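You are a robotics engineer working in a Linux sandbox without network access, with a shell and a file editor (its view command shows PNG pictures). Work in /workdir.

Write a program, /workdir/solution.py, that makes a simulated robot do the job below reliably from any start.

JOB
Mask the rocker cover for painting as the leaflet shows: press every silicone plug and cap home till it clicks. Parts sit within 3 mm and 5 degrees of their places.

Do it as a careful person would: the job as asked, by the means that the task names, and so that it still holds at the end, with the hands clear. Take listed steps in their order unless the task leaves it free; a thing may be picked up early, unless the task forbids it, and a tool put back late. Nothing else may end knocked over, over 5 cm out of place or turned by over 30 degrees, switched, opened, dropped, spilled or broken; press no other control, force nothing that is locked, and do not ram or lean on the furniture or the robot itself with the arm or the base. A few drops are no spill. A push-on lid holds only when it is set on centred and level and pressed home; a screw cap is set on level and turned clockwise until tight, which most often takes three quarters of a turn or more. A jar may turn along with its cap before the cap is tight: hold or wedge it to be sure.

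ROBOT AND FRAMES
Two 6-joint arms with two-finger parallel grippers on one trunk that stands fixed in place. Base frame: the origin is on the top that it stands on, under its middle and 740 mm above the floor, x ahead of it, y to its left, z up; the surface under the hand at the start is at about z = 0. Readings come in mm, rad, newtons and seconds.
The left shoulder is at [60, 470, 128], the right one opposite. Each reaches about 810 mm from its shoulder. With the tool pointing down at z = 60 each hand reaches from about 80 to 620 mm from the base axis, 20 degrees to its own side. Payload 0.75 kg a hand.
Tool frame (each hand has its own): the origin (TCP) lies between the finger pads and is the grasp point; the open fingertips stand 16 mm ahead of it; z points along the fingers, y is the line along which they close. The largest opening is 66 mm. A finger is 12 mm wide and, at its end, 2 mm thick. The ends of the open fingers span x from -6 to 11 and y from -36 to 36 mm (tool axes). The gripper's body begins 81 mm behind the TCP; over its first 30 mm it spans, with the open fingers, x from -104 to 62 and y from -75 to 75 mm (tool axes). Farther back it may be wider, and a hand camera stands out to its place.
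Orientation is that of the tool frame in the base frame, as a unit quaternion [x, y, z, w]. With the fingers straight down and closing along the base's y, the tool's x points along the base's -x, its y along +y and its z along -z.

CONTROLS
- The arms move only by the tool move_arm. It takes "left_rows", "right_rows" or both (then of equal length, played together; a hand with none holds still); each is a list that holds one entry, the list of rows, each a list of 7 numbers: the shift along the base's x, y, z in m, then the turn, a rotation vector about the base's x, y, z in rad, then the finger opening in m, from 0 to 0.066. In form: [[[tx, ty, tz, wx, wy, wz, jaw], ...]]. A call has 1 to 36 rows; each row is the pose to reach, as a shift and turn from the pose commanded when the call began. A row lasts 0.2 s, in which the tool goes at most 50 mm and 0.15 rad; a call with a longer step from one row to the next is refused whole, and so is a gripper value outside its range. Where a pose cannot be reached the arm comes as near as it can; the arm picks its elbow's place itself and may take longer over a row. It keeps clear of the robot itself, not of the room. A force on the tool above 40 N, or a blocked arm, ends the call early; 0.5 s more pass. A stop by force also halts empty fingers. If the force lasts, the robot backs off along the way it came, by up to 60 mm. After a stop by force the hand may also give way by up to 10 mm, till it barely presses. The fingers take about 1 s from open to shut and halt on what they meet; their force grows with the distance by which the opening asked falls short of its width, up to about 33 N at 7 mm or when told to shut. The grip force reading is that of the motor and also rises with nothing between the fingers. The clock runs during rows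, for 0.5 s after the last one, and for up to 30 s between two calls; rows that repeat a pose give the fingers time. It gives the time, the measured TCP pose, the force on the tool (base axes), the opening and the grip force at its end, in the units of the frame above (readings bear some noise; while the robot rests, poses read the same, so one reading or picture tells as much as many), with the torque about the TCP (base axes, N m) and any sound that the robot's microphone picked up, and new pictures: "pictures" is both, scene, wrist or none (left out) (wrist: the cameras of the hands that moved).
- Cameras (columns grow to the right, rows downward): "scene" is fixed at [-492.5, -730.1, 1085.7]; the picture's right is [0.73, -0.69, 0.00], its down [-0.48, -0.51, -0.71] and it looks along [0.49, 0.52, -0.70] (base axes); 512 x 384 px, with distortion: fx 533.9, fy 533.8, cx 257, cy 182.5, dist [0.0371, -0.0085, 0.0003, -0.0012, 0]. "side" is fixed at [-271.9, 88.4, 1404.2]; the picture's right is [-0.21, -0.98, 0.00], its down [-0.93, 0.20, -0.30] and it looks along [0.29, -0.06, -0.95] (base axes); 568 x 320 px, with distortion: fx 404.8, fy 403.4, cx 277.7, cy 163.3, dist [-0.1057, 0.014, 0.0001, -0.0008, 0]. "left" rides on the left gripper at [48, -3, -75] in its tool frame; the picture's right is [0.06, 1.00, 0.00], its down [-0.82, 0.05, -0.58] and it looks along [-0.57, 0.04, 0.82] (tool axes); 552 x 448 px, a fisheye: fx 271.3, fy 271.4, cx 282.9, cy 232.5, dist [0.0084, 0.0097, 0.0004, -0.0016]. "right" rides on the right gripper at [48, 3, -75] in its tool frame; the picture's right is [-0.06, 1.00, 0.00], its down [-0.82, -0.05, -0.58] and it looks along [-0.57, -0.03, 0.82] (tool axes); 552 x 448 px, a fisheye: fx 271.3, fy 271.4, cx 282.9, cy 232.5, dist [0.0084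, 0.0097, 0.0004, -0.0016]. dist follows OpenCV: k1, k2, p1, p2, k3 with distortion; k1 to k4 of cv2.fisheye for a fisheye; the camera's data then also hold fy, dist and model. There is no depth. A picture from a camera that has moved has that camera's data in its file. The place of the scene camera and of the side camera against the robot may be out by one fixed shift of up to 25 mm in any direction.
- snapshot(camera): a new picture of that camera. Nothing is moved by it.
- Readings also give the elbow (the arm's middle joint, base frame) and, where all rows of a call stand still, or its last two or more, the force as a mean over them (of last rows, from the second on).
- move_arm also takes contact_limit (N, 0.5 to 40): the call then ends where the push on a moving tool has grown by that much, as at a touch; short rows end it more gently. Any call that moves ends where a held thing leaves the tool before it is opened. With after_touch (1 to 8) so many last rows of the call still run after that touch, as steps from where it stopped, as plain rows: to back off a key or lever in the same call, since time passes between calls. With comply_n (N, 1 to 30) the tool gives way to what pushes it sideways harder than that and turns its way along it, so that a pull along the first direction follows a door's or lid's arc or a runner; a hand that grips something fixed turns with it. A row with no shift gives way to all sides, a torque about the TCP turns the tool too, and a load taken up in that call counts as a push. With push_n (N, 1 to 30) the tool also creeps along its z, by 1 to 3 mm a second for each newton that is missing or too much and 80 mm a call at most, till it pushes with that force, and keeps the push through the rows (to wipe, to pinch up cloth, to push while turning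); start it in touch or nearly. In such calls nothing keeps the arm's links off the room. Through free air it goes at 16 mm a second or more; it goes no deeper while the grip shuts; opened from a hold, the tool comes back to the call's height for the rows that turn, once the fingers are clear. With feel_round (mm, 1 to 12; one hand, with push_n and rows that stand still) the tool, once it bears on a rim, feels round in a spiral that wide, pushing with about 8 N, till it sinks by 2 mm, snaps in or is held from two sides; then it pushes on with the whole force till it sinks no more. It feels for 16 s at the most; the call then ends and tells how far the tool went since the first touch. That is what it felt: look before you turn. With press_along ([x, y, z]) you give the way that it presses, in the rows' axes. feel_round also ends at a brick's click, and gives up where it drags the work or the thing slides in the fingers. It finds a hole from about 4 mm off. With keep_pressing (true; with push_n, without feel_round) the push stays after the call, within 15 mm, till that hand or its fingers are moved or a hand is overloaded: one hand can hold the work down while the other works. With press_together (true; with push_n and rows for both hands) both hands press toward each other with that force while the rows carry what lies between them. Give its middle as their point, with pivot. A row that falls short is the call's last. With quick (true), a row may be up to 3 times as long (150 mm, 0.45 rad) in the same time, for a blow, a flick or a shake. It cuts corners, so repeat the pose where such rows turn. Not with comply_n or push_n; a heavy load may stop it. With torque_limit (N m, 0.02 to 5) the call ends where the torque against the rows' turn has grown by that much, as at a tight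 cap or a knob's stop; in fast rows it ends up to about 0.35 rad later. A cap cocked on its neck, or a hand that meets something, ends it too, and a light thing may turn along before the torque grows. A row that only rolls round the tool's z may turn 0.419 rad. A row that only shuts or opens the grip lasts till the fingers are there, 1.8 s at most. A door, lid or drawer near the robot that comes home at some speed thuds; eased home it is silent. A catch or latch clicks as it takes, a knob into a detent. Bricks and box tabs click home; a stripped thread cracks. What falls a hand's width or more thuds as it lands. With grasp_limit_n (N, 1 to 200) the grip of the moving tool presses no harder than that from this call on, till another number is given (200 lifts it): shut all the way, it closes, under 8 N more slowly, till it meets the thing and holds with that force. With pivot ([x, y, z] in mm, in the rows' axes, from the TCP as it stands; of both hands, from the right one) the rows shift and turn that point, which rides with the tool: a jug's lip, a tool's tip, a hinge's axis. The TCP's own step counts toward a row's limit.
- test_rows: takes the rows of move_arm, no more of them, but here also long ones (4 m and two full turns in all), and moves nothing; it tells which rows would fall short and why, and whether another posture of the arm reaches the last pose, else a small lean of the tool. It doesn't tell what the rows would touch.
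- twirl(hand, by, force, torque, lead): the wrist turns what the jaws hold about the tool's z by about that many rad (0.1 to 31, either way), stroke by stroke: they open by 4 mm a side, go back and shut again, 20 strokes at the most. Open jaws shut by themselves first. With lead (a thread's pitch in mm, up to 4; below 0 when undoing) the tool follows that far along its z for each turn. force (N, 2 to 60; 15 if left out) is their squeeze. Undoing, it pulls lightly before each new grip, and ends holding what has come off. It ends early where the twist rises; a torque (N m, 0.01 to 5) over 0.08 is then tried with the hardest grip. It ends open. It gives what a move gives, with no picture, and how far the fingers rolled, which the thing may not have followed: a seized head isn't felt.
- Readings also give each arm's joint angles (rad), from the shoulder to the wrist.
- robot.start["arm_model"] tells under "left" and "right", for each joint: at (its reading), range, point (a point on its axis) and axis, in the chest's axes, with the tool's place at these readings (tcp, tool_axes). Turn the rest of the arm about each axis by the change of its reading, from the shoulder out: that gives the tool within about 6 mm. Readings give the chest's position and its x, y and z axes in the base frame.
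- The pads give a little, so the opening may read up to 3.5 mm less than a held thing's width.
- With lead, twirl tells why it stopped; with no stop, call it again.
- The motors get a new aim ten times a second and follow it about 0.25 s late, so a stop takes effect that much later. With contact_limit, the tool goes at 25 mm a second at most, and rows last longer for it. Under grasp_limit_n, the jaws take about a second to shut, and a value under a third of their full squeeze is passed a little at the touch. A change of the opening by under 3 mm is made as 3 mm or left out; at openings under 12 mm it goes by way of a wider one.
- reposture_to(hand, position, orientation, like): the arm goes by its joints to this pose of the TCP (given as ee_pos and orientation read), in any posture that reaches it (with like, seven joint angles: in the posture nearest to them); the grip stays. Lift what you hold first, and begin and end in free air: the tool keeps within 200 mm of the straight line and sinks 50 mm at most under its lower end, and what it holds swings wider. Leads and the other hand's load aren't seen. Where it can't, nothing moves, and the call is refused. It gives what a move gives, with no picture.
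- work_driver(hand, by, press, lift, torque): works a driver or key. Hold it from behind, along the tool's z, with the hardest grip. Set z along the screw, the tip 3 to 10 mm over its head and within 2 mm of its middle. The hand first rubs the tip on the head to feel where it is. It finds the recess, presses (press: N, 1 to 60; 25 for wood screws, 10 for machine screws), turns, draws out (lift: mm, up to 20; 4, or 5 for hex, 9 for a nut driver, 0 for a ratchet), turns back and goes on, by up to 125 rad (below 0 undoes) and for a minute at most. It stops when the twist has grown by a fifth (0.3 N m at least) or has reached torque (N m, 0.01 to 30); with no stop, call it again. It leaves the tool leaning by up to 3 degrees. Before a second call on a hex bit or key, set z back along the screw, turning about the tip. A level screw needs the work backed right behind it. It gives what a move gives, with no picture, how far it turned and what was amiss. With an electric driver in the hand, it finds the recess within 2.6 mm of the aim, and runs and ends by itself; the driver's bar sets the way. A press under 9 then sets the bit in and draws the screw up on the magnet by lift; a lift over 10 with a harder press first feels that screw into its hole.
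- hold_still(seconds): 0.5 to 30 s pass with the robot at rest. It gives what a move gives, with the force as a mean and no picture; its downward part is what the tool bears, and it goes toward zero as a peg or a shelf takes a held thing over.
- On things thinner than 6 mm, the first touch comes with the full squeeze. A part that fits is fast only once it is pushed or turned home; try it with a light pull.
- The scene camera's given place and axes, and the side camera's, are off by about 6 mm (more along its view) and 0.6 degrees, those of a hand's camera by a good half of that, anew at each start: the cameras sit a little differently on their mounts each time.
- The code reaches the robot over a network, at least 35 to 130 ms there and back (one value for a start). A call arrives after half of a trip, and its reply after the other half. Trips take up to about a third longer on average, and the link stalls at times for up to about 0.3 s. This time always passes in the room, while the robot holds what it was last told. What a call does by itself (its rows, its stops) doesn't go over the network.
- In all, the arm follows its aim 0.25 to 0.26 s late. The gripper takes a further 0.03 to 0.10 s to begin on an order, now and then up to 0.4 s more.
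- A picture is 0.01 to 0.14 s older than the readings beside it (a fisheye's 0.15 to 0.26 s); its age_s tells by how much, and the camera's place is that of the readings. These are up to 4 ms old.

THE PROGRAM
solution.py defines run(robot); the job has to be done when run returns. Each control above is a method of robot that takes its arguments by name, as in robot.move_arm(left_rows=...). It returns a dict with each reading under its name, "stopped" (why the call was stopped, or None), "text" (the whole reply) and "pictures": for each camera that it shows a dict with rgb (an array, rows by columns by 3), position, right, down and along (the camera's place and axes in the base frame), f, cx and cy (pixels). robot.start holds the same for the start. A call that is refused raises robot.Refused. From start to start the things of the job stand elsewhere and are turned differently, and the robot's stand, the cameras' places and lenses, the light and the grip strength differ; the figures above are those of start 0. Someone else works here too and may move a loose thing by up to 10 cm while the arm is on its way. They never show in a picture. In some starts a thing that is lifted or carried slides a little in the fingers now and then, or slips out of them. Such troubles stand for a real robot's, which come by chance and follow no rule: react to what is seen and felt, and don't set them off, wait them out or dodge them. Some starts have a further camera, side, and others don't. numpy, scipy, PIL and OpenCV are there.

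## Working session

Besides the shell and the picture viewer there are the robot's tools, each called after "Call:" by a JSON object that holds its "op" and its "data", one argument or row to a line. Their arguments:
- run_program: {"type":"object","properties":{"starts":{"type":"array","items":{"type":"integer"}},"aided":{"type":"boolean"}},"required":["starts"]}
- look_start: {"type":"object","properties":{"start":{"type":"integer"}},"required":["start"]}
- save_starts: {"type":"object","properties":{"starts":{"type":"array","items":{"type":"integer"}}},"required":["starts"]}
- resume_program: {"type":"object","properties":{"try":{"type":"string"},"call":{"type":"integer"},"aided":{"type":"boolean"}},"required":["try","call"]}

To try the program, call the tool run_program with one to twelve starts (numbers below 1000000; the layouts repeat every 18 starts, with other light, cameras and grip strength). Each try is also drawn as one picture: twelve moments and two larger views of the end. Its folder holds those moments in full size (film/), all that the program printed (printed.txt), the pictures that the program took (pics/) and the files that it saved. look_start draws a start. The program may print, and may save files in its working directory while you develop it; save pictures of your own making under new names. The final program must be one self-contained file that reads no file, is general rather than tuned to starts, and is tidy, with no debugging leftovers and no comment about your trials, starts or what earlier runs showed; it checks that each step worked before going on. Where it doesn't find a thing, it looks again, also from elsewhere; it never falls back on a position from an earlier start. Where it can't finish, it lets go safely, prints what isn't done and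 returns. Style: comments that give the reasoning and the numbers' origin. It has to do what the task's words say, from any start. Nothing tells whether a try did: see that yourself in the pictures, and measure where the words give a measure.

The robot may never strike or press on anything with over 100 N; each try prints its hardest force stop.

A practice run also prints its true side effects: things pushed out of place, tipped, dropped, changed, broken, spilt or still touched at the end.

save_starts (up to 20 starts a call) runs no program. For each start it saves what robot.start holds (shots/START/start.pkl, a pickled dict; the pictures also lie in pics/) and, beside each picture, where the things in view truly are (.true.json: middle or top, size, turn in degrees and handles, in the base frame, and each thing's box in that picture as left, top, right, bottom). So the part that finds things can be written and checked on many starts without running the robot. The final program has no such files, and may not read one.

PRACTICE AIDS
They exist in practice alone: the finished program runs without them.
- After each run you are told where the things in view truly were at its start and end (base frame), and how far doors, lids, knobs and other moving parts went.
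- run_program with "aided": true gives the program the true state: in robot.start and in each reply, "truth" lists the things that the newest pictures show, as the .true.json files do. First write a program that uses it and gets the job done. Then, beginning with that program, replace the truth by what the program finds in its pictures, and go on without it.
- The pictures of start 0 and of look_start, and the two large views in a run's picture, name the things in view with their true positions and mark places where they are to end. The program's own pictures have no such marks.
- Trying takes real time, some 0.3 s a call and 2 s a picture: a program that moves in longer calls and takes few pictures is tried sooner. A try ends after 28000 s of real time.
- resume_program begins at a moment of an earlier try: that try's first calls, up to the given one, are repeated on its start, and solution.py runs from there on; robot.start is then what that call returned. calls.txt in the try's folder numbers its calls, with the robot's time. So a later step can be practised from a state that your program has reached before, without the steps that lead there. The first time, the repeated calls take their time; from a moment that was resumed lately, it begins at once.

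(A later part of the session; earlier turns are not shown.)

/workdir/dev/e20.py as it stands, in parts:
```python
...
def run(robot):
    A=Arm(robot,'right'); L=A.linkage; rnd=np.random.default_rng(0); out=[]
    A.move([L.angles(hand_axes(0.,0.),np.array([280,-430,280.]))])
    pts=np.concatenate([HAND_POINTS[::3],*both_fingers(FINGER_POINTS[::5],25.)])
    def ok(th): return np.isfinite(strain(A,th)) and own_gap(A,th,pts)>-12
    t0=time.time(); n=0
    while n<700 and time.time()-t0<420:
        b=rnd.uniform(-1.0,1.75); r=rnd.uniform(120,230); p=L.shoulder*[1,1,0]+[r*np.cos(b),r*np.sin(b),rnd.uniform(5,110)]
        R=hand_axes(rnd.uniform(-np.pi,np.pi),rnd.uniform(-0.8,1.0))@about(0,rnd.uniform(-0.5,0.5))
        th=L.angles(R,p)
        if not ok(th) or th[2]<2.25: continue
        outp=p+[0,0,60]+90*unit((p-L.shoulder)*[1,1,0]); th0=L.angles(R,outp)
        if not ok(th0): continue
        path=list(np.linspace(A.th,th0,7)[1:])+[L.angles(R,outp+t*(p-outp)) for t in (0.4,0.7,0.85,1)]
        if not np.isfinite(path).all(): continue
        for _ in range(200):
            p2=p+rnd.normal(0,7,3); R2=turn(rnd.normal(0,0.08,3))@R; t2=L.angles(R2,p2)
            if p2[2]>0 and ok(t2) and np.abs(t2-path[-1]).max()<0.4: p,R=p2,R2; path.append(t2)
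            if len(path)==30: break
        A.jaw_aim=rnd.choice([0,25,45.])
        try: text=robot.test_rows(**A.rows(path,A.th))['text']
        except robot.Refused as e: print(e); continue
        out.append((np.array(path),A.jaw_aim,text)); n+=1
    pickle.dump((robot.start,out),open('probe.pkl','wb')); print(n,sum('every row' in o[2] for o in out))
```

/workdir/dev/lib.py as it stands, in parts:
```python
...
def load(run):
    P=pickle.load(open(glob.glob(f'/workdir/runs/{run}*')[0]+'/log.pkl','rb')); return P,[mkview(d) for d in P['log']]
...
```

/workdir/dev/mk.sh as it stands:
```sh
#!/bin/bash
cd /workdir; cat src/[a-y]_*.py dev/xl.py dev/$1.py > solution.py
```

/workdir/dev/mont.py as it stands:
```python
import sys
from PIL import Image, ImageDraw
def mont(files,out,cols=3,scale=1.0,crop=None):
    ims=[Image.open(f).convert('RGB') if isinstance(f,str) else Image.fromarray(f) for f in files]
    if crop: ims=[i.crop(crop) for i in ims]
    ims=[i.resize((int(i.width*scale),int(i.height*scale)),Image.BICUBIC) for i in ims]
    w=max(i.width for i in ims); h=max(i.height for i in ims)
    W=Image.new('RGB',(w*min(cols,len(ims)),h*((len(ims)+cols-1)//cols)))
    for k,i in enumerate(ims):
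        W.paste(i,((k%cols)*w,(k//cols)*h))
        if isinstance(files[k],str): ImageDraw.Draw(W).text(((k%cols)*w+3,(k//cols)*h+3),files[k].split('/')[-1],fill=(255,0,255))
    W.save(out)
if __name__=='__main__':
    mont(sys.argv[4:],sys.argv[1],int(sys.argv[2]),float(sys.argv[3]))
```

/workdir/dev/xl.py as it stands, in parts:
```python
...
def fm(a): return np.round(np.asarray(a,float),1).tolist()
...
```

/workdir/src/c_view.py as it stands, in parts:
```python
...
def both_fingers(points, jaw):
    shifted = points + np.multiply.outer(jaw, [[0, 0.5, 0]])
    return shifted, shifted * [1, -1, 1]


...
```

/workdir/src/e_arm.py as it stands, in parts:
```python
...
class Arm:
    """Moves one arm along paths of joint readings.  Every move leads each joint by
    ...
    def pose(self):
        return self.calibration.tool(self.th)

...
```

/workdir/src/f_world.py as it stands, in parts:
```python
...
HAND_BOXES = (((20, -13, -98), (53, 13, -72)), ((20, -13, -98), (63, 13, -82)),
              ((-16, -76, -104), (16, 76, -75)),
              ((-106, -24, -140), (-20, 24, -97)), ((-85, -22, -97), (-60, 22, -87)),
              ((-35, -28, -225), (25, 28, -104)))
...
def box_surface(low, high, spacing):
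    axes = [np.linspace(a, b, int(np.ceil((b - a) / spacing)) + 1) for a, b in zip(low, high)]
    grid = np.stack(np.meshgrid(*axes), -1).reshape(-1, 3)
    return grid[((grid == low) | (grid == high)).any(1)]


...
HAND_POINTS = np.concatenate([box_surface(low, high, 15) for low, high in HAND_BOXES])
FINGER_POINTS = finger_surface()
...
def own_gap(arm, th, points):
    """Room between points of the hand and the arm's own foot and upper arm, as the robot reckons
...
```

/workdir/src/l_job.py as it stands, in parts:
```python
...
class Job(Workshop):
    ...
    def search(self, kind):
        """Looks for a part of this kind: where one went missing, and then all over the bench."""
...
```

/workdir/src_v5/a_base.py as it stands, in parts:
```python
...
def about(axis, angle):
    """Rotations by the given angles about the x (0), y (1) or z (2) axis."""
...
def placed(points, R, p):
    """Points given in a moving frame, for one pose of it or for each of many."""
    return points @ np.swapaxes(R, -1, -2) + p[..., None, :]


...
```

```bash
cd /workdir/dev; cat > o2.py <<'EOF'
from lib2 import *
start,out=pickle.load(open('/workdir/runs/041_start3/probe.pkl','rb'))
A=Arm(types.SimpleNamespace(start=start),'right'); L=A.linkage
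TH,J,F,FIRST,SH=pickle.load(open('own.pkl','rb'))
g=np.array([min(own_gap(A,th,p) for p in (HAND_POINTS,*both_fingers(FINGER_POINTS,j))) for th,j in zip(TH,J)])
R,p=L.pose(TH); p=p-L.shoulder*[1,1,0]
for i in np.flatnonzero(FIRST&(g>18))[:50]:
    pts=placed(HAND_POINTS,R[i],p[i]); k=np.linalg.norm(pts-[0,0,100],axis=1).argmin()
    print(i,'g%.0f sh%.0f j%d'%(g[i],SH[i],J[i]),np.round(TH[i],2),'tcp',fm(p[i]),'near',fm(HAND_POINTS[k]),fm(pts[k]))
EOF
python3 o2.py; python3 -c "import torch" 2>&1 | tail -1; python3 -c "import sklearn" 2>&1 | tail -1; python3 -c "import matplotlib" 2>&1 | tail -1
```

```text
600 g70 sh32 j0 [-1.17 -0.42  2.42  0.51  1.16 -2.39] tcp [163.6, -157.3, 122.2] near [-16.0, 76.0, -75.0] [79.5, -113.7, 174.0]
1636 g31 sh19 j25 [-1.24 -0.52  2.58  0.56  1.14 -2.14] tcp [146.0, -128.9, 101.9] near [16.0, 76.0, -75.0] [58.1, -86.9, 148.4]
1704 g29 sh32 j25 [-1.18 -0.07  2.52  0.81  1.04 -2.26] tcp [193.9, -141.4, 48.0] near [16.0, 76.0, -89.5] [96.4, -114.4, 109.6]
1749 g69 sh13 j45 [-1.16  0.29  2.22  0.41  1.32  1.53] tcp [153.8, -158.9, 11.8] near [-16.0, -76.0, -75.0] [110.2, -155.7, 110.5]
1782 g36 sh8 j25 [-1.19 -0.31  2.38  0.3   1.36 -1.44] tcp [118.8, -141.4, 104.8] near [16.0, 76.0, -75.0] [77.6, -99.0, 195.1]
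2808 g41 sh9 j25 [-1.15 -0.4   2.33  0.18  1.43  1.93] tcp [105.1, -147.4, 130.1] near [-16.0, -76.0, -75.0] [81.0, -93.8, 220.6]
3481 g31 sh11 j25 [-1.15  0.16  2.36  0.62  1.44 -2.34] tcp [172.6, -105.0, 56.4] near [16.0, 76.0, -75.0] [82.1, -128.3, 110.4]
3978 g20 sh12 j0 [ 0.92 -0.31  2.5   0.35  1.41  0.61] tcp [23.0, 143.4, 89.3] near [16.0, -76.0, -75.0] [62.2, 75.4, 163.4]
5519 g97 sh3 j0 [-1.17  0.53  1.98  0.4   1.66 -0.32] tcp [157.5, -173.6, 21.7] near [53.0, -13.0, -72.0] [115.1, -217.5, 88.4]
8063 g32 sh15 j0 [-1.25 -0.87  2.57  0.12  1.21  0.48] tcp [69.8, -138.2, 136.8] near [53.0, -13.0, -72.0] [54.8, -71.2, 195.5]
8787 g20 sh5 j0 [-0.19  0.1   2.38  0.36  1.51 -2.67] tcp [144.8, 43.4, 59.5] near [-16.0, 76.0, -75.0] [133.0, -37.6, 130.0]
9223 g22 sh7 j0 [ 1.17 -0.11  2.4   0.24  1.49  1.62] tcp [8.6, 142.4, 78.8] near [-16.0, -76.0, -75.0] [26.9, 113.8, 181.3]
9258 g26 sh6 j25 [-1.26 -0.8   2.57  0.44  1.19 -2.95] tcp [123.7, -129.3, 143.0] near [-106.0, 24.0, -97.0] [62.9, -16.5, 212.2]
9871 g30 sh16 j0 [-1.23  0.04  2.43  0.36  0.99 -2.06] tcp [123.9, -169.5, 6.6] near [-16.0, 76.0, -75.0] [79.1, -128.7, 96.0]
10638 g42 sh3 j0 [-1.22 -0.28  2.51  0.76  1.47  0.7 ] tcp [175.6, -85.4, 121.8] near [-16.0, -76.0, -75.0] [72.3, -88.5, 152.8]
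12078 g49 sh10 j25 [-1.17 -0.09  2.24  0.24  1.51  1.45] tcp [117.3, -151.9, 98.4] near [-16.0, -76.0, -75.0] [67.2, -140.4, 193.4]
12408 g41 sh4 j25 [-1.13 -0.18  2.44  0.6   1.27 -1.7 ] tcp [175.7, -115.9, 83.0] near [16.0, 76.0, -75.0] [108.0, -89.0, 162.7]
12708 g32 sh4 j0 [-1.15 -0.14  2.51  0.9   1.16 -2.76] tcp [213.3, -124.4, 80.9] near [-16.0, 76.0, -89.5] [106.0, -106.8, 127.9]
13042 g21 sh5 j0 [-0.08 -0.23  2.45 -0.09  1.32 -1.23] tcp [151.9, -29.0, 69.7] near [16.0, 76.0, -75.0] [109.7, -10.8, 167.4]
13220 g22 sh7 j0 [-1.14 -0.55  2.54  0.46  1.61  0.03] tcp [117.4, -42.2, 132.3] near [16.0, -76.0, -75.0] [25.2, -84.2, 169.5]
13326 g44 sh3 j0 [-1.2  -0.27  2.52  0.59  0.99 -0.29] tcp [163.1, -160.9, 67.8] near [63.0, -13.0, -82.0] [97.0, -119.6, 137.0]
13546 g38 sh3 j25 [-1.2  -0.08  2.41  0.61  1.46  0.52] tcp [163.3, -104.3, 92.5] near [16.0, -76.0, -75.0] [72.1, -110.1, 150.0]
13616 g19 sh11 j0 [ 0.61 -0.3   2.55  0.4   1.23 -2.36] tcp [77.1, 142.5, 66.7] near [-16.0, 76.0, -75.0] [70.2, 66.9, 143.5]
14044 g21 sh5 j0 [ 0.94 -0.22  2.43 -0.    1.33 -1.96] tcp [92.3, 126.2, 71.3] near [-16.0, 76.0, -75.0] [79.0, 84.6, 170.0]
14760 g65 sh21 j25 [-1.16 -0.4   2.55  0.99  1.   -2.18] tcp [220.8, -154.8, 128.6] near [16.0, 76.0, -104.0] [110.1, -101.6, 170.6]
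15555 g19 sh4 j0 [ 0.37 -0.06  2.45 -0.49  1.54  2.7 ] tcp [147.8, -42.0, 88.1] near [-16.0, -76.0, -75.0] [108.3, 38.0, 148.9]
15673 g43 sh4 j0 [-1.13 -0.26  2.61  0.98  0.91 -1.84] tcp [211.3, -140.9, 71.6] near [16.0, 76.0, -104.0] [125.7, -83.3, 150.3]
15917 g42 sh4 j45 [-1.15 -0.25  2.39  0.17  1.13  1.85] tcp [114.9, -180.9, 75.7] near [-16.0, -76.0, -75.0] [86.7, -119.8, 160.1]
16010 g25 sh4 j0 [-1.13  0.1   2.34  0.32  1.53 -2.45] tcp [117.8, -103.0, 62.4] near [-16.0, 76.0, -75.0] [55.9, -131.6, 146.1]
16393 g32 sh12 j0 [-1.15 -0.18  2.37  0.34  1.48 -2.91] tcp [124.8, -114.2, 97.1] near [-16.0, 76.0, -75.0] [39.8, -145.8, 155.7]
ModuleNotFoundError: No module named 'torch'
ModuleNotFoundError: No module named 'sklearn'
ModuleNotFoundError: No module named 'matplotlib'
```

```bash
cd /workdir/dev; cat > o3.py <<'EOF'
from lib2 import *
start,out=pickle.load(open('/workdir/runs/041_start3/probe.pkl','rb'))
A=Arm(types.SimpleNamespace(start=start),'right'); L=A.linkage
TH,J,F,FIRST,SH=pickle.load(open('own.pkl','rb'))
g=np.array([min(own_gap(A,th,p) for p in (HAND_POINTS,*both_fingers(FINGER_POINTS,j))) for th,j in zip(TH,J)])
for a in np.arange(-1.5,1.4,0.1):
    m=(g>30)&(TH[:,0]>a)&(TH[:,0]<a+0.1); print('%.1f %d %.2f'%(a,m.sum(),F[m].mean() if m.any() else -1),end=' | ')
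print()
m=(g>30)&(TH[:,0]<-1.08); o=np.argsort(TH[m,0]); print(' '.join('%.3f%s'%(t,'x' if f else '') for t,f in zip(TH[m,0][o][::3],F[m][o][::3])))
keep=TH[:,0]>-1.1; TH,J,F,g=TH[keep],J[keep],F[keep],g[keep]
R,p=L.pose(TH); p=p-L.shoulder
groups={'cam':0,'rail':2,'brk':3,'wrist':5}
ims=[]
for name,pts in (('cam',np.r_[box_surface(*HAND_BOXES[0],10),box_surface(*HAND_BOXES[1],10)]),('rail',box_surface(*HAND_BOXES[2],10)),('brk',np.r_[box_surface(*HAND_BOXES[3],10),box_surface(*HAND_BOXES[4],10)])):
    q=placed(pts,R[~F],p[~F]); q0=q@about(2,TH[~F,0]); q1=q0@about(1,TH[~F,1])
    for title,qq in (('j0',q0),('up',q1)):
        print(name,title)
        b=np.arctan2(qq[...,1],qq[...,0]); r=np.hypot(qq[...,0],qq[...,1]); z=qq[...,2]
        for z0 in range(-100,160,20):
            mz=(z>=z0)&(z<z0+20); bb,rr=b[mz],r[mz]
            print('%4d'%z0,' '.join('%3.0f'%np.sort(rr[k])[2] if (k:=(bb>=a)&(bb<a+0.3)).sum()>5 else '  .' for a in np.arange(-1.5,1.5,0.3)))
EOF
python3 o3.py
```

```text
-1.5 22 1.00 | -1.4 41 1.00 | -1.3 64 1.00 | -1.2 74 0.57 | -1.1 119 0.00 | -1.0 134 0.00 | -0.9 189 0.00 | -0.8 257 0.00 | -0.7 256 0.00 | -0.6 246 0.00 | -0.5 292 0.00 | -0.4 274 0.00 | -0.3 275 0.00 | -0.2 346 0.00 | -0.1 359 0.00 | 0.0 341 0.00 | 0.1 389 0.00 | 0.2 351 0.00 | 0.3 305 0.00 | 0.4 296 0.00 | 0.5 279 0.00 | 0.6 278 0.00 | 0.7 299 0.00 | 0.8 335 0.00 | 0.9 264 0.00 | 1.0 204 0.00 | 1.1 264 0.00 | 1.2 185 0.00 | 1.3 14 0.00 | 
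-1.893x -1.808x -1.633x -1.591x -1.540x -1.485x -1.472x -1.464x -1.432x -1.428x -1.413x -1.405x -1.400x -1.393x -1.386x -1.380x -1.372x -1.361x -1.351x -1.342x -1.335x -1.330x -1.321x -1.317x -1.313x -1.303x -1.298x -1.295x -1.292x -1.285x -1.277x -1.271x -1.267x -1.260x -1.256x -1.253x -1.248x -1.241x -1.239x -1.232x -1.228x -1.225x -1.220x -1.213x -1.208x -1.203x -1.201x -1.200x -1.196x -1.187x -1.171x -1.168x -1.168x -1.163x -1.162x -1.153x -1.149x -1.148x -1.144 -1.142 -1.137 -1.128x -1.124 -1.122 -1.119 -1.118x -1.114 -1.111 -1.107 -1.103 -1.102 -1.100 -1.097 -1.096 -1.095 -1.090 -1.089 -1.086 -1.085 -1.082 -1.080
cam j0
-100   .   .   . 139 133 134 119 130   .   .
 -80   .   . 125 122 127 114 119 117   .   .
 -60   .   . 118 103  88  89  90 112   .   .
 -40   .   .  99  76  69  66  71  79   .   .
 -20   .   .  89  72  69  64  66  75   .   .
   0   .   .  79  76  71  66  70  79   .   .
  20   .  94  70  70  60  59  64  75   .   .
  40   .  69  72  61  60  61  64  78 118   .
  60   .  59  46  45  48  70  72  82 102   .
  80   .  55  44  44  49  71  78  81  91   .
 100   .   .  54  57  85  97  91  80  90   .
 120   .   .  85  82 136 118  97  92  88  99
 140   .   . 146 142 207 181 111 114 111   .
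cam up
-100   .  46  29  27  21  22  24  30  46   .
 -80   .  41  32  23  23  22  22  25  39  56
 -60   .  67  42  62  45  41  36  40  53   .
 -40   .   .  65  71  64  61  59  69   .   .
 -20   .   .  90  89  70  75  75  84   .   .
   0   .   .  87  78  88  91  90 119   .   .
  20   .   .  89  79  79 115 120 122   .   .
  40   .   . 151  87  87 126 128 133   .   .
  60   .   .   . 169 160 143 144   .   .   .
  80   .   .   . 178 171 157 177   .   .   .
 100   .   .   . 188 180 162 220   .   .   .
 120   .   .   . 211 193 187 240   .   .   .
 140   .   .   . 243 211 221 257   .   .   .
rail j0
-100   .   .   . 118 127 126 127 145   .   .
 -80   .   . 115 110 119 117 118 123   .   .
 -60   .   . 108 111 108 102 106  97 119   .
 -40   .  85  83  90  94  90  87  83  95   .
 -20   .  77  74  73  78  76  73  67  82   .
   0   .  74  66  67  66  62  60  60  71  79
  20  80  58  53  50  48  45  45  52  58  65
  40  64  48  44  44  39  34  32  40  40  54
  60  65  43  24  16  23  17  20  23  39  46
  80  80  19  22  14  14  16  16  20  29  37
 100  94  53  18  15  17  16  17  23  41   .
 120   .  77  45  35  34  33  37  81   .   .
 140   .  96 102  90  63 104 105 126   .   .
rail up
-100   .  78  43  41  44  54  58  69  91   .
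 -80  86  75  62  49  47  48  45  56  78   .
 -60  74  65  62  58  47  46  49  58  71 111
 -40  74  69  63  66  52  52  55  59  67  84
 -20   .  71  66  63  57  55  55  59  71  77
   0   .  73  62  62  65  61  58  67  69 107
  20   .  91  68  66  67  68  73  71  79   .
  40   .   .  86  81  86  85  82  92 108   .
  60   .   . 128 105 109 113 109 112   .   .
  80   .   .   . 124 125 136 134 147   .   .
 100   .   .   . 178 137 154 178   .   .   .
 120   .   .   . 198 173 180 194   .   .   .
 140   .   .   . 209 182 184 221   .   .   .
brk j0
-100   .   .   . 127 115 115 176   .   .   .
 -80   .   .   . 133 114 118 140   .   .   .
 -60   .   .   .  97  86  84  93   .   .   .
 -40   .   .  96  73  67  64  72  87   .   .
 -20   .   .  81  64  66  61  63  74  75   .
   0   .   .  70  66  61  61  61  65  68   .
  20   .  62  56  53  53  56  51  67  67   .
  40   .  51  44  46  46  48  41  48  58  62
  60  99  48  34  42  47  42  39  41  46  55
  80  58  36  38  36  46  42  37  37  42  59
 100  62  44  42  44  49  44  37  31  48  67
 120  79  60  59  59  59  44  43  46  55  64
 140   .  97  86  71  57  59  59  65  63  66
brk up
-100   .   .  71  51  41  35  31  35  64   .
 -80   .   .  62  44  42  41  37  37  60  67
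 -60   .   .  62  47  41  42  43  44  60  70
 -40   .   .  59  52  53  52  52  59  60  65
 -20   .  76  64  64  61  63  62  73  78   .
   0   . 101  69  69  63  64  61  75  78   .
  20   . 122  74  75  71  65  69  76 130   .
  40   . 123 111  92  84  79  79  95 128   .
  60   . 124 118 120 103  91  96 117   .   .
  80   .   . 124 135 121 113 120 126   .   .
 100   .   . 189 134 141 133 125 147   .   .
 120   .   .   . 150 147 149 141 187   .   .
 140   .   .   . 173 165 160 164   .   .   .
```

```bash
cd /workdir/dev; cat > o4.py <<'EOF'
from lib2 import *
from scipy.optimize import minimize
start,out=pickle.load(open('/workdir/runs/041_start3/probe.pkl','rb'))
A=Arm(types.SimpleNamespace(start=start),'right'); L=A.linkage
TH,J,F,FIRST,SH=pickle.load(open('own.pkl','rb'))
keep=TH[:,0]>-1.1; TH,J,F=TH[keep],J[keep],F[keep]
R,p=L.pose(TH); p=p-L.shoulder
frames={'base':np.tile(np.eye(3),(len(F),1,1)),'j0':about(2,TH[:,0]),'up':about(2,TH[:,0])@about(1,TH[:,1])}
T={n:(np.swapaxes(f,1,2)@R,np.einsum('nji,nj->ni',f,p)) for n,f in frames.items()}
def gaps(x,fr):
    x=x.reshape(-1,7); D=[];U=[]
    for r,f in zip(x,fr):
        d=T[f][0]@r[:3]+T[f][1]-r[3:6]; n=np.linalg.norm(d,axis=1); D.append(n-r[6]); U.append(d/n[:,None])
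    return np.array(D),U
def loss(x,fr,s=2.0):
    D,U=gaps(x,fr); w=np.exp(-(D-D.min(0))/s); Z=w.sum(0); g=D.min(0)-s*np.log(Z); w/=Z
    y=np.where(F,-1,1); m=y*g/s; l=np.logaddexp(0,-m); dl=-y/s/(1+np.exp(np.clip(m,-50,50)))
    G=[]
    for k,f in enumerate(fr):
        c=dl*w[k]; u=U[k]*c[:,None]; G.append(np.r_[np.einsum('ni,nij->j',u,T[f][0]),-u.sum(0),-c.sum()])
    X=x.reshape(-1,7); reg=2e-4*(X[:,6]**2).sum(); G=np.array(G); G[:,6]+=4e-4*X[:,6]
    return l.sum()+reg,G.ravel()
rnd=np.random.default_rng(0); x=np.zeros(0); fr=[]
for K in range(16):
    best=None
    g=gaps(x,fr)[0].min(0) if K else np.full(len(F),99.)
    miss=np.flatnonzero(F&(g>2))
    for tr in range(9):
        i=rnd.choice(miss); f=list(T)[tr%3]; pts=np.r_[HAND_POINTS,FINGER_POINTS[::20]]; q=pts@T[f][0][i].T+T[f][1][i]
        c=np.array([0,0,rnd.uniform(-100,20)]); k=np.linalg.norm(q-c,axis=1).argmin()
        x0=np.r_[x,pts[k]*[.7,.7,1],c+0.3*(q[k]-c),0.7*np.linalg.norm(q[k]-c)]
        r=minimize(loss,x0,args=(fr+[f],),jac=True,method='L-BFGS-B',options=dict(maxiter=25))
        if best is None or r.fun<best[0]: best=(r.fun,r.x,f)
    fr=fr+[best[2]]; r=minimize(loss,best[1],args=(fr,),jac=True,method='L-BFGS-B',options=dict(maxiter=200)); x=r.x
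    g=gaps(x,fr)[0].min(0); print(K,'%.0f'%r.fun,'errors',((g<0)!=F).sum(),flush=True)
D=gaps(x,fr)[0]
for k,(r,f) in enumerate(zip(x.reshape(-1,7),fr)): print(f,fm(r),((D.argmin(0)==k)&(g<0)).sum())
EOF
timeout 560 python3 o4.py
```

```text
0 5899 errors 2930
1 4790 errors 2172
2 3614 errors 1310
3 3321 errors 1207
4 3033 errors 1030
5 3001 errors 1009
6 2988 errors 1015
7 2661 errors 905
8 2591 errors 886
9 2591 errors 886
10 2536 errors 885
11 2370 errors 841
12 2363 errors 835
13 2342 errors 824
14 2175 errors 795
15 2168 errors 796
up [0.6, -2.4, -194.6, 51.3, -44.1, 280.9, 285.2] 0
j0 [0.1, -33.8, -20.5, 57.5, -6.7, -66.2, 85.7] 533
base [0.5, 40.8, -64.3, 4.0, 0.7, -114.2, 160.3] 626
base [3.6, 34.1, -19.3, 90.3, -48.9, -54.6, 45.8] 223
base [2.5, -25.0, 74.8, 51.4, 23.5, -98.1, 38.9] 50
base [107.9, 40.9, -89.1, 40.0, 15.7, -76.6, 32.4] 31
base [-51.9, 35.1, -83.4, -16.8, 56.1, 24.2, 0.6] 0
base [0.6, 34.0, -12.0, 61.0, 46.7, -72.4, 69.3] 261
j0 [-77.5, -3.6, -132.0, 119.3, 9.2, -34.4, 34.8] 30
base [-10.4, -24.6, -77.6, -3.5, 0.0, 7.6, 0.6] 0
j0 [-4.4, -42.7, -60.3, 65.9, 35.3, -84.4, 86.4] 258
base [9.9, -49.3, -62.1, 15.5, 1.0, -103.5, 137.4] 441
base [24.9, 43.1, -210.7, 50.1, 35.2, -23.0, 29.5] 5
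j0 [60.5, -15.6, -196.3, 50.4, -6.1, 26.1, 29.1] 19
j0 [0.6, 23.9, -5.7, 82.4, 9.6, -66.8, 59.2] 226
j0 [30.2, -11.8, -74.8, 24.8, 24.7, -5.3, 75.2] 7
```

```bash
cd /workdir/dev; cat > o5.py <<'EOF'
from lib2 import *
start,out=pickle.load(open('/workdir/runs/041_start3/probe.pkl','rb'))
A=Arm(types.SimpleNamespace(start=start),'right'); L=A.linkage
TH,J,F,FIRST,SH=pickle.load(open('own.pkl','rb'))
keep=TH[:,0]>-1.1; TH,J,F=TH[keep],J[keep],F[keep]
for j in (0,25,45): print(j,F[J==j].mean())
gh=own_gap(A,TH,HAND_POINTS); gf=np.minimum(*[own_gap(A,TH,p) for p in both_fingers(FINGER_POINTS,66.)])
E=(-30,-10,-5,0,5,10,15,20,30,300)
for lo,hi in zip(E,E[1:]):
    m=(gf>=lo)&(gf<hi); print('%4d'%lo,' '.join('%.2f(%4d)'%(F[k].mean(),k.sum()) if k.any() else '     -    ' for a,b in zip(E,E[1:]) for k in [m&(gh>=a)&(gh<b)]))
EOF
python3 o5.py
```

```text
0 0.17153355250435118
25 0.19651204602660913
45 0.17789862109147409
 -30 0.95( 237) 0.95( 198) 0.96( 213) 0.92( 190) 0.96( 124) 0.97( 118) 0.99(  90) 0.98( 128) 0.97( 163)
 -10 0.74(  57) 0.84(  76) 0.82(  84) 0.85(  86) 0.84(  61) 0.83(  65) 0.78(  46) 0.86(  99) 0.79( 207)
  -5 0.74(  50) 0.74(  61) 0.55(  76) 0.46(  81) 0.49(  80) 0.35(  68) 0.41(  78) 0.46( 123) 0.40( 231)
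   0 0.73(  41) 0.46(  54) 0.24(  82) 0.17(  86) 0.16(  80) 0.12(  89) 0.07(  84) 0.12( 145) 0.09( 340)
   5 0.40(  15) 0.52(  42) 0.21(  56) 0.05(  60) 0.05(  87) 0.01(  92) 0.04(  72) 0.05( 137) 0.04( 394)
  10 0.84(  19) 0.52(  29) 0.29(  51) 0.04(  54) 0.05(  66) 0.04(  79) 0.03(  99) 0.02( 172) 0.02( 444)
  15 0.50(   8) 0.30(  30) 0.14(  36) 0.00(  63) 0.04(  55) 0.02(  94) 0.01(  81) 0.00( 196) 0.01( 553)
  20 0.56(  16) 0.57(  44) 0.26(  42) 0.04(  69) 0.02( 111) 0.00( 146) 0.00( 151) 0.00( 288) 0.00(1254)
  30 0.52(  21) 0.36(  36) 0.16(  67) 0.05(  80) 0.03(  92) 0.01( 159) 0.00( 175) 0.00( 567) 0.00(5378)
```

```bash
cd /workdir/dev; sed -e 's/A.jaw_aim=rnd.choice(\[0,25,45.\])/rnd.choice([0,25,45.])/' -e 's/    pts=np.conc/    A.grip(14.); A.grip(14.); print(A.jaw)\n    pts=np.conc/' -e 's/n<700/n<500/' e20.py > e21.py; ./mk.sh e21
```

```text
(no output)
```

Call:
{"op": "run_program", "data": {
  "starts": [3]
}}

```text
start 3: the program ran to its end; ended at 66 s after 503 calls; force stops 0; side effects: none; picture: runs/042_start3/film.png
truly, at the start (base frame, mm): yellow filler plug middle [231.0, 379.0, 16.0], turned -2.0 degrees; red well plug middle [216.0, 238.0, 28.0], turned -90.0 degrees; red well plug middle [279.0, 308.0, 28.0], turned -90.0 degrees; red well plug middle [279.0, 238.0, 28.0], turned -90.0 degrees; blue thread plug middle [361.0, 316.0, 18.0], turned 81.0 degrees; blue thread plug middle [404.0, 220.0, 6.0], turned 13.0 degrees; blue thread plug middle [380.0, 275.0, 15.0], turned -12.0 degrees; blue thread plug middle [350.0, 173.0, 6.0], turned -61.0 degrees; orange stub cap middle [236.0, -262.0, 21.0], turned 171.0 degrees; orange stub cap middle [302.0, -371.0, 9.0], turned 91.0 degrees; green stud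 cap middle [337.0, -229.0, 18.0], turned 117.0 degrees; green stud cap middle [235.0, -306.0, 18.0], turned 56.0 degrees; green stud cap middle [176.0, -326.0, 18.0], turned 36.0 degrees; green stud cap middle [274.0, -239.0, 18.0], turned 61.0 degrees; masking leaflet middle [507.0, -24.0, 133.0], turned -98.0 degrees; rocker cover middle [270.0, -10.0, 34.0], turned -90.0 degrees
truly, at the end (base frame, mm): yellow filler plug middle [231.0, 379.0, 16.0], turned -2.0 degrees; red well plug middle [216.0, 238.0, 28.0], turned -90.0 degrees; red well plug middle [279.0, 308.0, 28.0], turned -90.0 degrees; red well plug middle [279.0, 238.0, 28.0], turned -90.0 degrees; blue thread plug middle [361.0, 316.0, 18.0], turned 81.0 degrees; blue thread plug middle [404.0, 220.0, 6.0], turned 13.0 degrees; blue thread plug middle [380.0, 275.0, 15.0], turned -12.0 degrees; blue thread plug middle [350.0, 173.0, 6.0], turned -61.0 degrees; orange stub cap middle [236.0, -262.0, 21.0], turned 171.0 degrees; orange stub cap middle [302.0, -371.0, 9.0], turned 91.0 degrees; green stud cap middle [337.0, -229.0, 18.0], turned 117.0 degrees; green stud cap middle [235.0, -306.0, 18.0], turned 56.0 degrees; green stud cap middle [176.0, -326.0, 18.0], turned 36.0 degrees; green stud cap middle [274.0, -239.0, 18.0], turned 61.0 degrees; plug board middle [274.0, 270.0, 10.0], turned -90.0 degrees; cap board middle [260.0, -273.0, 11.0], turned -95.0 degrees
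14.3
500 291
```

```bash
cd /workdir/dev; cat > o6.py <<'EOF'
import pickle
a=pickle.load(open('/workdir/runs/041_start3/probe.pkl','rb'))[1]; b=pickle.load(open('/workdir/runs/042_start3/probe.pkl','rb'))[1]
print(sum(x[2]==y[2] for x,y in zip(a,b)),len(b),sum('every' in x[2] for x in a[:len(b)]),sum('every' in x[2] for x in b))
for x,y in list(zip(a,b))[:8]: print(abs(x[0]-y[0]).max(),x[2][:90],'|',y[2][:90])
EOF
python3 o6.py
```

```text
267 500 238 291
0.0016666666666664831 right hand would fall short: row 24, 29, 30 (row 24: the arm would meet the robot's body;  | right hand would fall short: row 25, 29, 30 (row 25: the arm would meet the robot's body; 
0.0016666666666664831 every row is in reach | every row is in reach
0.0016666666666667052 every row is in reach | every row is in reach
0.0016666666666667052 right hand would fall short: row 10, 11, 12, 13, 14, 15, 16 (row 10: the arm would meet th | right hand would fall short: row 10, 11, 12, 13, 14 (row 10: the arm would meet the robot'
0.0016666666666667052 every row is in reach | every row is in reach
0.0016666666666667052 every row is in reach | every row is in reach
0.0016666666666667052 every row is in reach | every row is in reach
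0.0016666666666667052 every row is in reach | every row is in reach
```

```bash
cd /workdir/dev; cat > o7.py <<'EOF'
from lib2 import *
import re
TH=[];J=[];F=[];PREV=[]
for run,jaw in (('041',66.),('042',14.3)):
    start,out=pickle.load(open(f'/workdir/runs/{run}_start3/probe.pkl','rb'))
    for path,_,t in out:
        bad=[] if 'every row' in t else [int(x)-1 for x in re.search(r'short: row ([\d, ]+)',t)[1].split(',')]
        for i in range(6,len(path)):
            if path[i][0]>-1.1: TH.append(path[i]);J.append(jaw);F.append(i in bad);PREV.append(i-1 in bad)
TH,J,F,PREV=map(np.array,(TH,J,F,PREV)); pickle.dump((start,TH,J,F,PREV),open('own.pkl','wb'))
A=Arm(types.SimpleNamespace(start=start),'right'); L=A.linkage
m=J<20; TH,F=TH[m],F[m]
gh=own_gap(A,TH,HAND_POINTS); gf=np.minimum(*[own_gap(A,TH,p) for p in both_fingers(FINGER_POINTS,14.3)])
E=(-30,-10,-5,0,5,10,15,20,30,300)
for lo,hi in zip(E,E[1:]):
    m=(gf>=lo)&(gf<hi); print('%4d'%lo,' '.join('%.2f(%4d)'%(F[k].mean(),k.sum()) if k.any() else '     -    ' for a,b in zip(E,E[1:]) for k in [m&(gh>=a)&(gh<b)]))
EOF
python3 o7.py
```

```text
 -30 0.96(  28) 1.00(  25) 1.00(  26) 1.00(  16) 1.00(   9) 1.00(   2) 1.00(   1) 1.00(   5) 1.00(  11)
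 -10 0.94(  33) 0.91(  56) 0.83(  30) 0.86(  36) 0.71(  24) 0.78(  18) 0.69(  16) 0.83(  24) 0.61(  49)
  -5 0.88(  41) 0.67(  46) 0.46(  50) 0.32(  37) 0.48(  25) 0.41(  29) 0.35(  23) 0.31(  45) 0.23( 100)
   0 0.71(  48) 0.46(  57) 0.24(  78) 0.15(  52) 0.06(  35) 0.05(  42) 0.07(  27) 0.07(  41) 0.09( 122)
   5 0.69(  55) 0.51(  45) 0.23(  65) 0.06(  70) 0.00(  51) 0.00(  47) 0.00(  35) 0.02(  66) 0.05( 172)
  10 0.82(  45) 0.58(  43) 0.28(  54) 0.06(  67) 0.02(  61) 0.02(  64) 0.00(  58) 0.02( 105) 0.01( 215)
  15 0.84(  37) 0.57(  44) 0.28(  36) 0.19(  42) 0.04(  52) 0.00(  74) 0.02(  52) 0.00(  99) 0.00( 232)
  20 0.80(  45) 0.66(  62) 0.38(  66) 0.13(  87) 0.06(  94) 0.05( 117) 0.00( 128) 0.00( 212) 0.00( 567)
  30 0.68(  19) 0.62(  68) 0.25( 131) 0.09( 171) 0.05( 208) 0.01( 280) 0.01( 282) 0.00( 711) 0.00(4888)
```

```bash
cd /workdir/dev; cat > o8.py <<'EOF'
from lib2 import *
from scipy.optimize import minimize
start,TH,J,F,PREV=pickle.load(open('own.pkl','rb'))
A=Arm(types.SimpleNamespace(start=start),'right'); L=A.linkage
gh=own_gap(A,TH,HAND_POINTS); gf=np.where(J>20,*[np.minimum(*[own_gap(A,TH,p) for p in both_fingers(FINGER_POINTS,j)]) for j in (66.,14.3)])
m=(np.minimum(gh,gf)<30); print(F[~m].sum(),m.sum()); TH,J,F,gh,gf=TH[m],J[m],F[m],gh[m],gf[m]
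R,p=L.pose(TH); p=p-L.shoulder
up=(about(2,TH[:,0])@about(1,TH[:,1]))[:,:,2]
def parts(pts):
    q=pts@np.swapaxes(R,1,2)+p[:,None] if pts.ndim==2 else np.einsum('nij,nkj->nki',R,pts)+p[:,None]
    x,y,z=np.moveaxis(q,-1,0); drum=np.maximum.reduce([np.hypot(x,y)-121,np.abs(y)-107,z+128-86])
    al=np.maximum(0,(q*up[:,None]).sum(-1,keepdims=True)); arm=np.linalg.norm(q-al*up[:,None],axis=-1)-75
    return q,drum,arm
groups=[box_surface(*b,15) for b in HAND_BOXES]+[np.concatenate(both_fingers(FINGER_POINTS[::2],J),1)]
G=[]
for n,pts in enumerate(groups):
    q,d,a=parts(pts); G+=[d.min(1),a.min(1)]
G=np.array(G); names=[f'{g}-{o}' for g in ('cam1','cam2','rail','brk1','brk2','wrist','fing') for o in ('drum','arm')]
def loss(x): g=(G-x[:,None]).min(0); return np.logaddexp(0,np.where(F,1,-1)*g/2).sum()
r=minimize(loss,np.zeros(len(G)),method='Powell'); g=(G-r.x[:,None]).min(0); k=(G-r.x[:,None]).argmin(0)
print(r.fun,((g<0)!=F).sum())
for i,n in enumerate(names): print(n,'%.1f'%r.x[i],((k==i)&(g<0)).sum(),'missed fails',((k==i)&(g>3)&F).sum(),'false',((k==i)&(g<-3)&~F).sum())
for n,pts in ((6,groups[6]),(2,groups[2]),(1,groups[1]),(4,groups[4]),(3,groups[3])):
    q,d,a=parts(pts)
    for o,dd in enumerate((d,a)):
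        ii=np.flatnonzero((k==2*n+o)&(g>4)&F)[::3][:10]
        for i in ii:
            j=dd[i].argmin(); print(names[2*n+o],'%.0f'%G[2*n+o,i],fm(q[i,j]+[0,0,128]),fm(pts[j] if pts.ndim==2 else pts[i,j]),np.round(TH[i,:3],2))
EOF
python3 o8.py
```

```text
1 17045
3500.359323942347 1263
cam1-drum -3.0 111 missed fails 12 false 6
cam1-arm -6.8 10 missed fails 1 false 0
cam2-drum -4.6 105 missed fails 12 false 9
cam2-arm -41.7 0 missed fails 0 false 0
rail-drum -1.5 901 missed fails 76 false 30
rail-arm -72.0 0 missed fails 0 false 0
brk1-drum -6.2 61 missed fails 10 false 1
brk1-arm -78.4 0 missed fails 0 false 0
brk2-drum -21.9 0 missed fails 0 false 0
brk2-arm -96.2 0 missed fails 0 false 0
wrist-drum 2.3 14 missed fails 2 false 0
wrist-arm -9.9 2 missed fails 0 false 0
fing-drum -1.3 2765 missed fails 229 false 147
fing-arm -121.6 0 missed fails 0 false 0
fing-drum 3 [88.1, 43.0, 88.8] [7.5, 33.0, 17.5] [-0.32 -0.05  2.47]
fing-drum 6 [98.2, 80.6, 78.2] [17.0, 60.0, -48.0] [0.07 0.17 2.54]
fing-drum 3 [112.6, -51.4, 81.7] [17.0, 60.0, -48.0] [-0.36 -0.32  2.62]
fing-drum 3 [107.7, 52.4, 88.8] [23.9, 50.5, -62.0] [0.05 0.32 2.49]
fing-drum 6 [23.3, 111.3, 92.4] [18.0, 48.0, -35.0] [ 0.35 -0.13  2.73]
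fing-drum 7 [120.4, -42.7, 87.0] [-10.1, 54.1, -26.0] [-0.59 -0.32  2.54]
fing-drum 3 [115.9, -44.5, 86.8] [-12.0, 58.0, -35.0] [-0.71 -0.43  2.63]
fing-drum 6 [44.4, 112.8, 53.6] [7.5, 33.0, 17.5] [0.77 0.07 2.37]
fing-drum 5 [105.2, 69.4, 89.3] [6.9, 50.6, -18.0] [-0.02 -0.01  2.48]
fing-drum 6 [109.1, 64.5, 87.7] [8.0, 58.0, -35.0] [0.07 0.02 2.48]
rail-drum 9 [114.0, -63.0, 87.9] [16.0, 76.0, -89.5] [-0.53 -0.58  2.83]
rail-drum 7 [94.3, -68.9, 92.5] [16.0, 76.0, -75.0] [-0.77 -0.26  2.63]
rail-drum 6 [111.2, 61.3, 77.4] [-16.0, 76.0, -75.0] [ 0.38 -0.03  2.55]
rail-drum 5 [92.9, 77.5, 91.4] [16.0, 76.0, -75.0] [ 0.68 -0.15  2.57]
rail-drum 16 [93.6, -100.3, 65.7] [16.0, -76.0, -75.0] [-1.03  0.23  2.45]
rail-drum 7 [104.0, -75.2, 86.4] [16.0, -76.0, -75.0] [-0.91 -0.    2.54]
rail-drum 11 [125.9, -38.3, 96.3] [16.0, 62.2, -75.0] [-0.41 -0.24  2.6 ]
rail-drum 5 [92.9, 84.5, 85.5] [-5.3, -76.0, -75.0] [ 0.58 -0.12  2.58]
rail-drum 7 [94.3, -68.9, 92.5] [16.0, 76.0, -75.0] [-0.77 -0.26  2.63]
rail-drum 4 [124.5, 11.2, 55.0] [-16.0, 76.0, -75.0] [0.48 0.16 2.57]
cam2-drum -1 [71.9, 92.1, 85.4] [63.0, -13.0, -82.0] [ 1.11 -0.18  2.67]
cam2-drum 1 [63.6, 104.2, 81.5] [63.0, 13.0, -82.0] [ 1.27 -0.11  2.65]
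cam2-drum -1 [71.9, 92.1, 85.4] [63.0, -13.0, -82.0] [ 1.11 -0.18  2.67]
cam2-drum 1 [63.6, 104.2, 81.5] [63.0, 13.0, -82.0] [ 1.27 -0.11  2.65]
brk1-drum -1 [101.5, -63.2, 83.3] [-106.0, -12.0, -97.0] [-0.25 -0.1   2.6 ]
brk1-drum 2 [106.3, -59.6, 87.9] [-106.0, -24.0, -97.0] [-0.29 -0.    2.53]
brk1-drum 0 [98.1, -71.7, 79.7] [-106.0, -24.0, -97.0] [-0.38  0.07  2.53]
```

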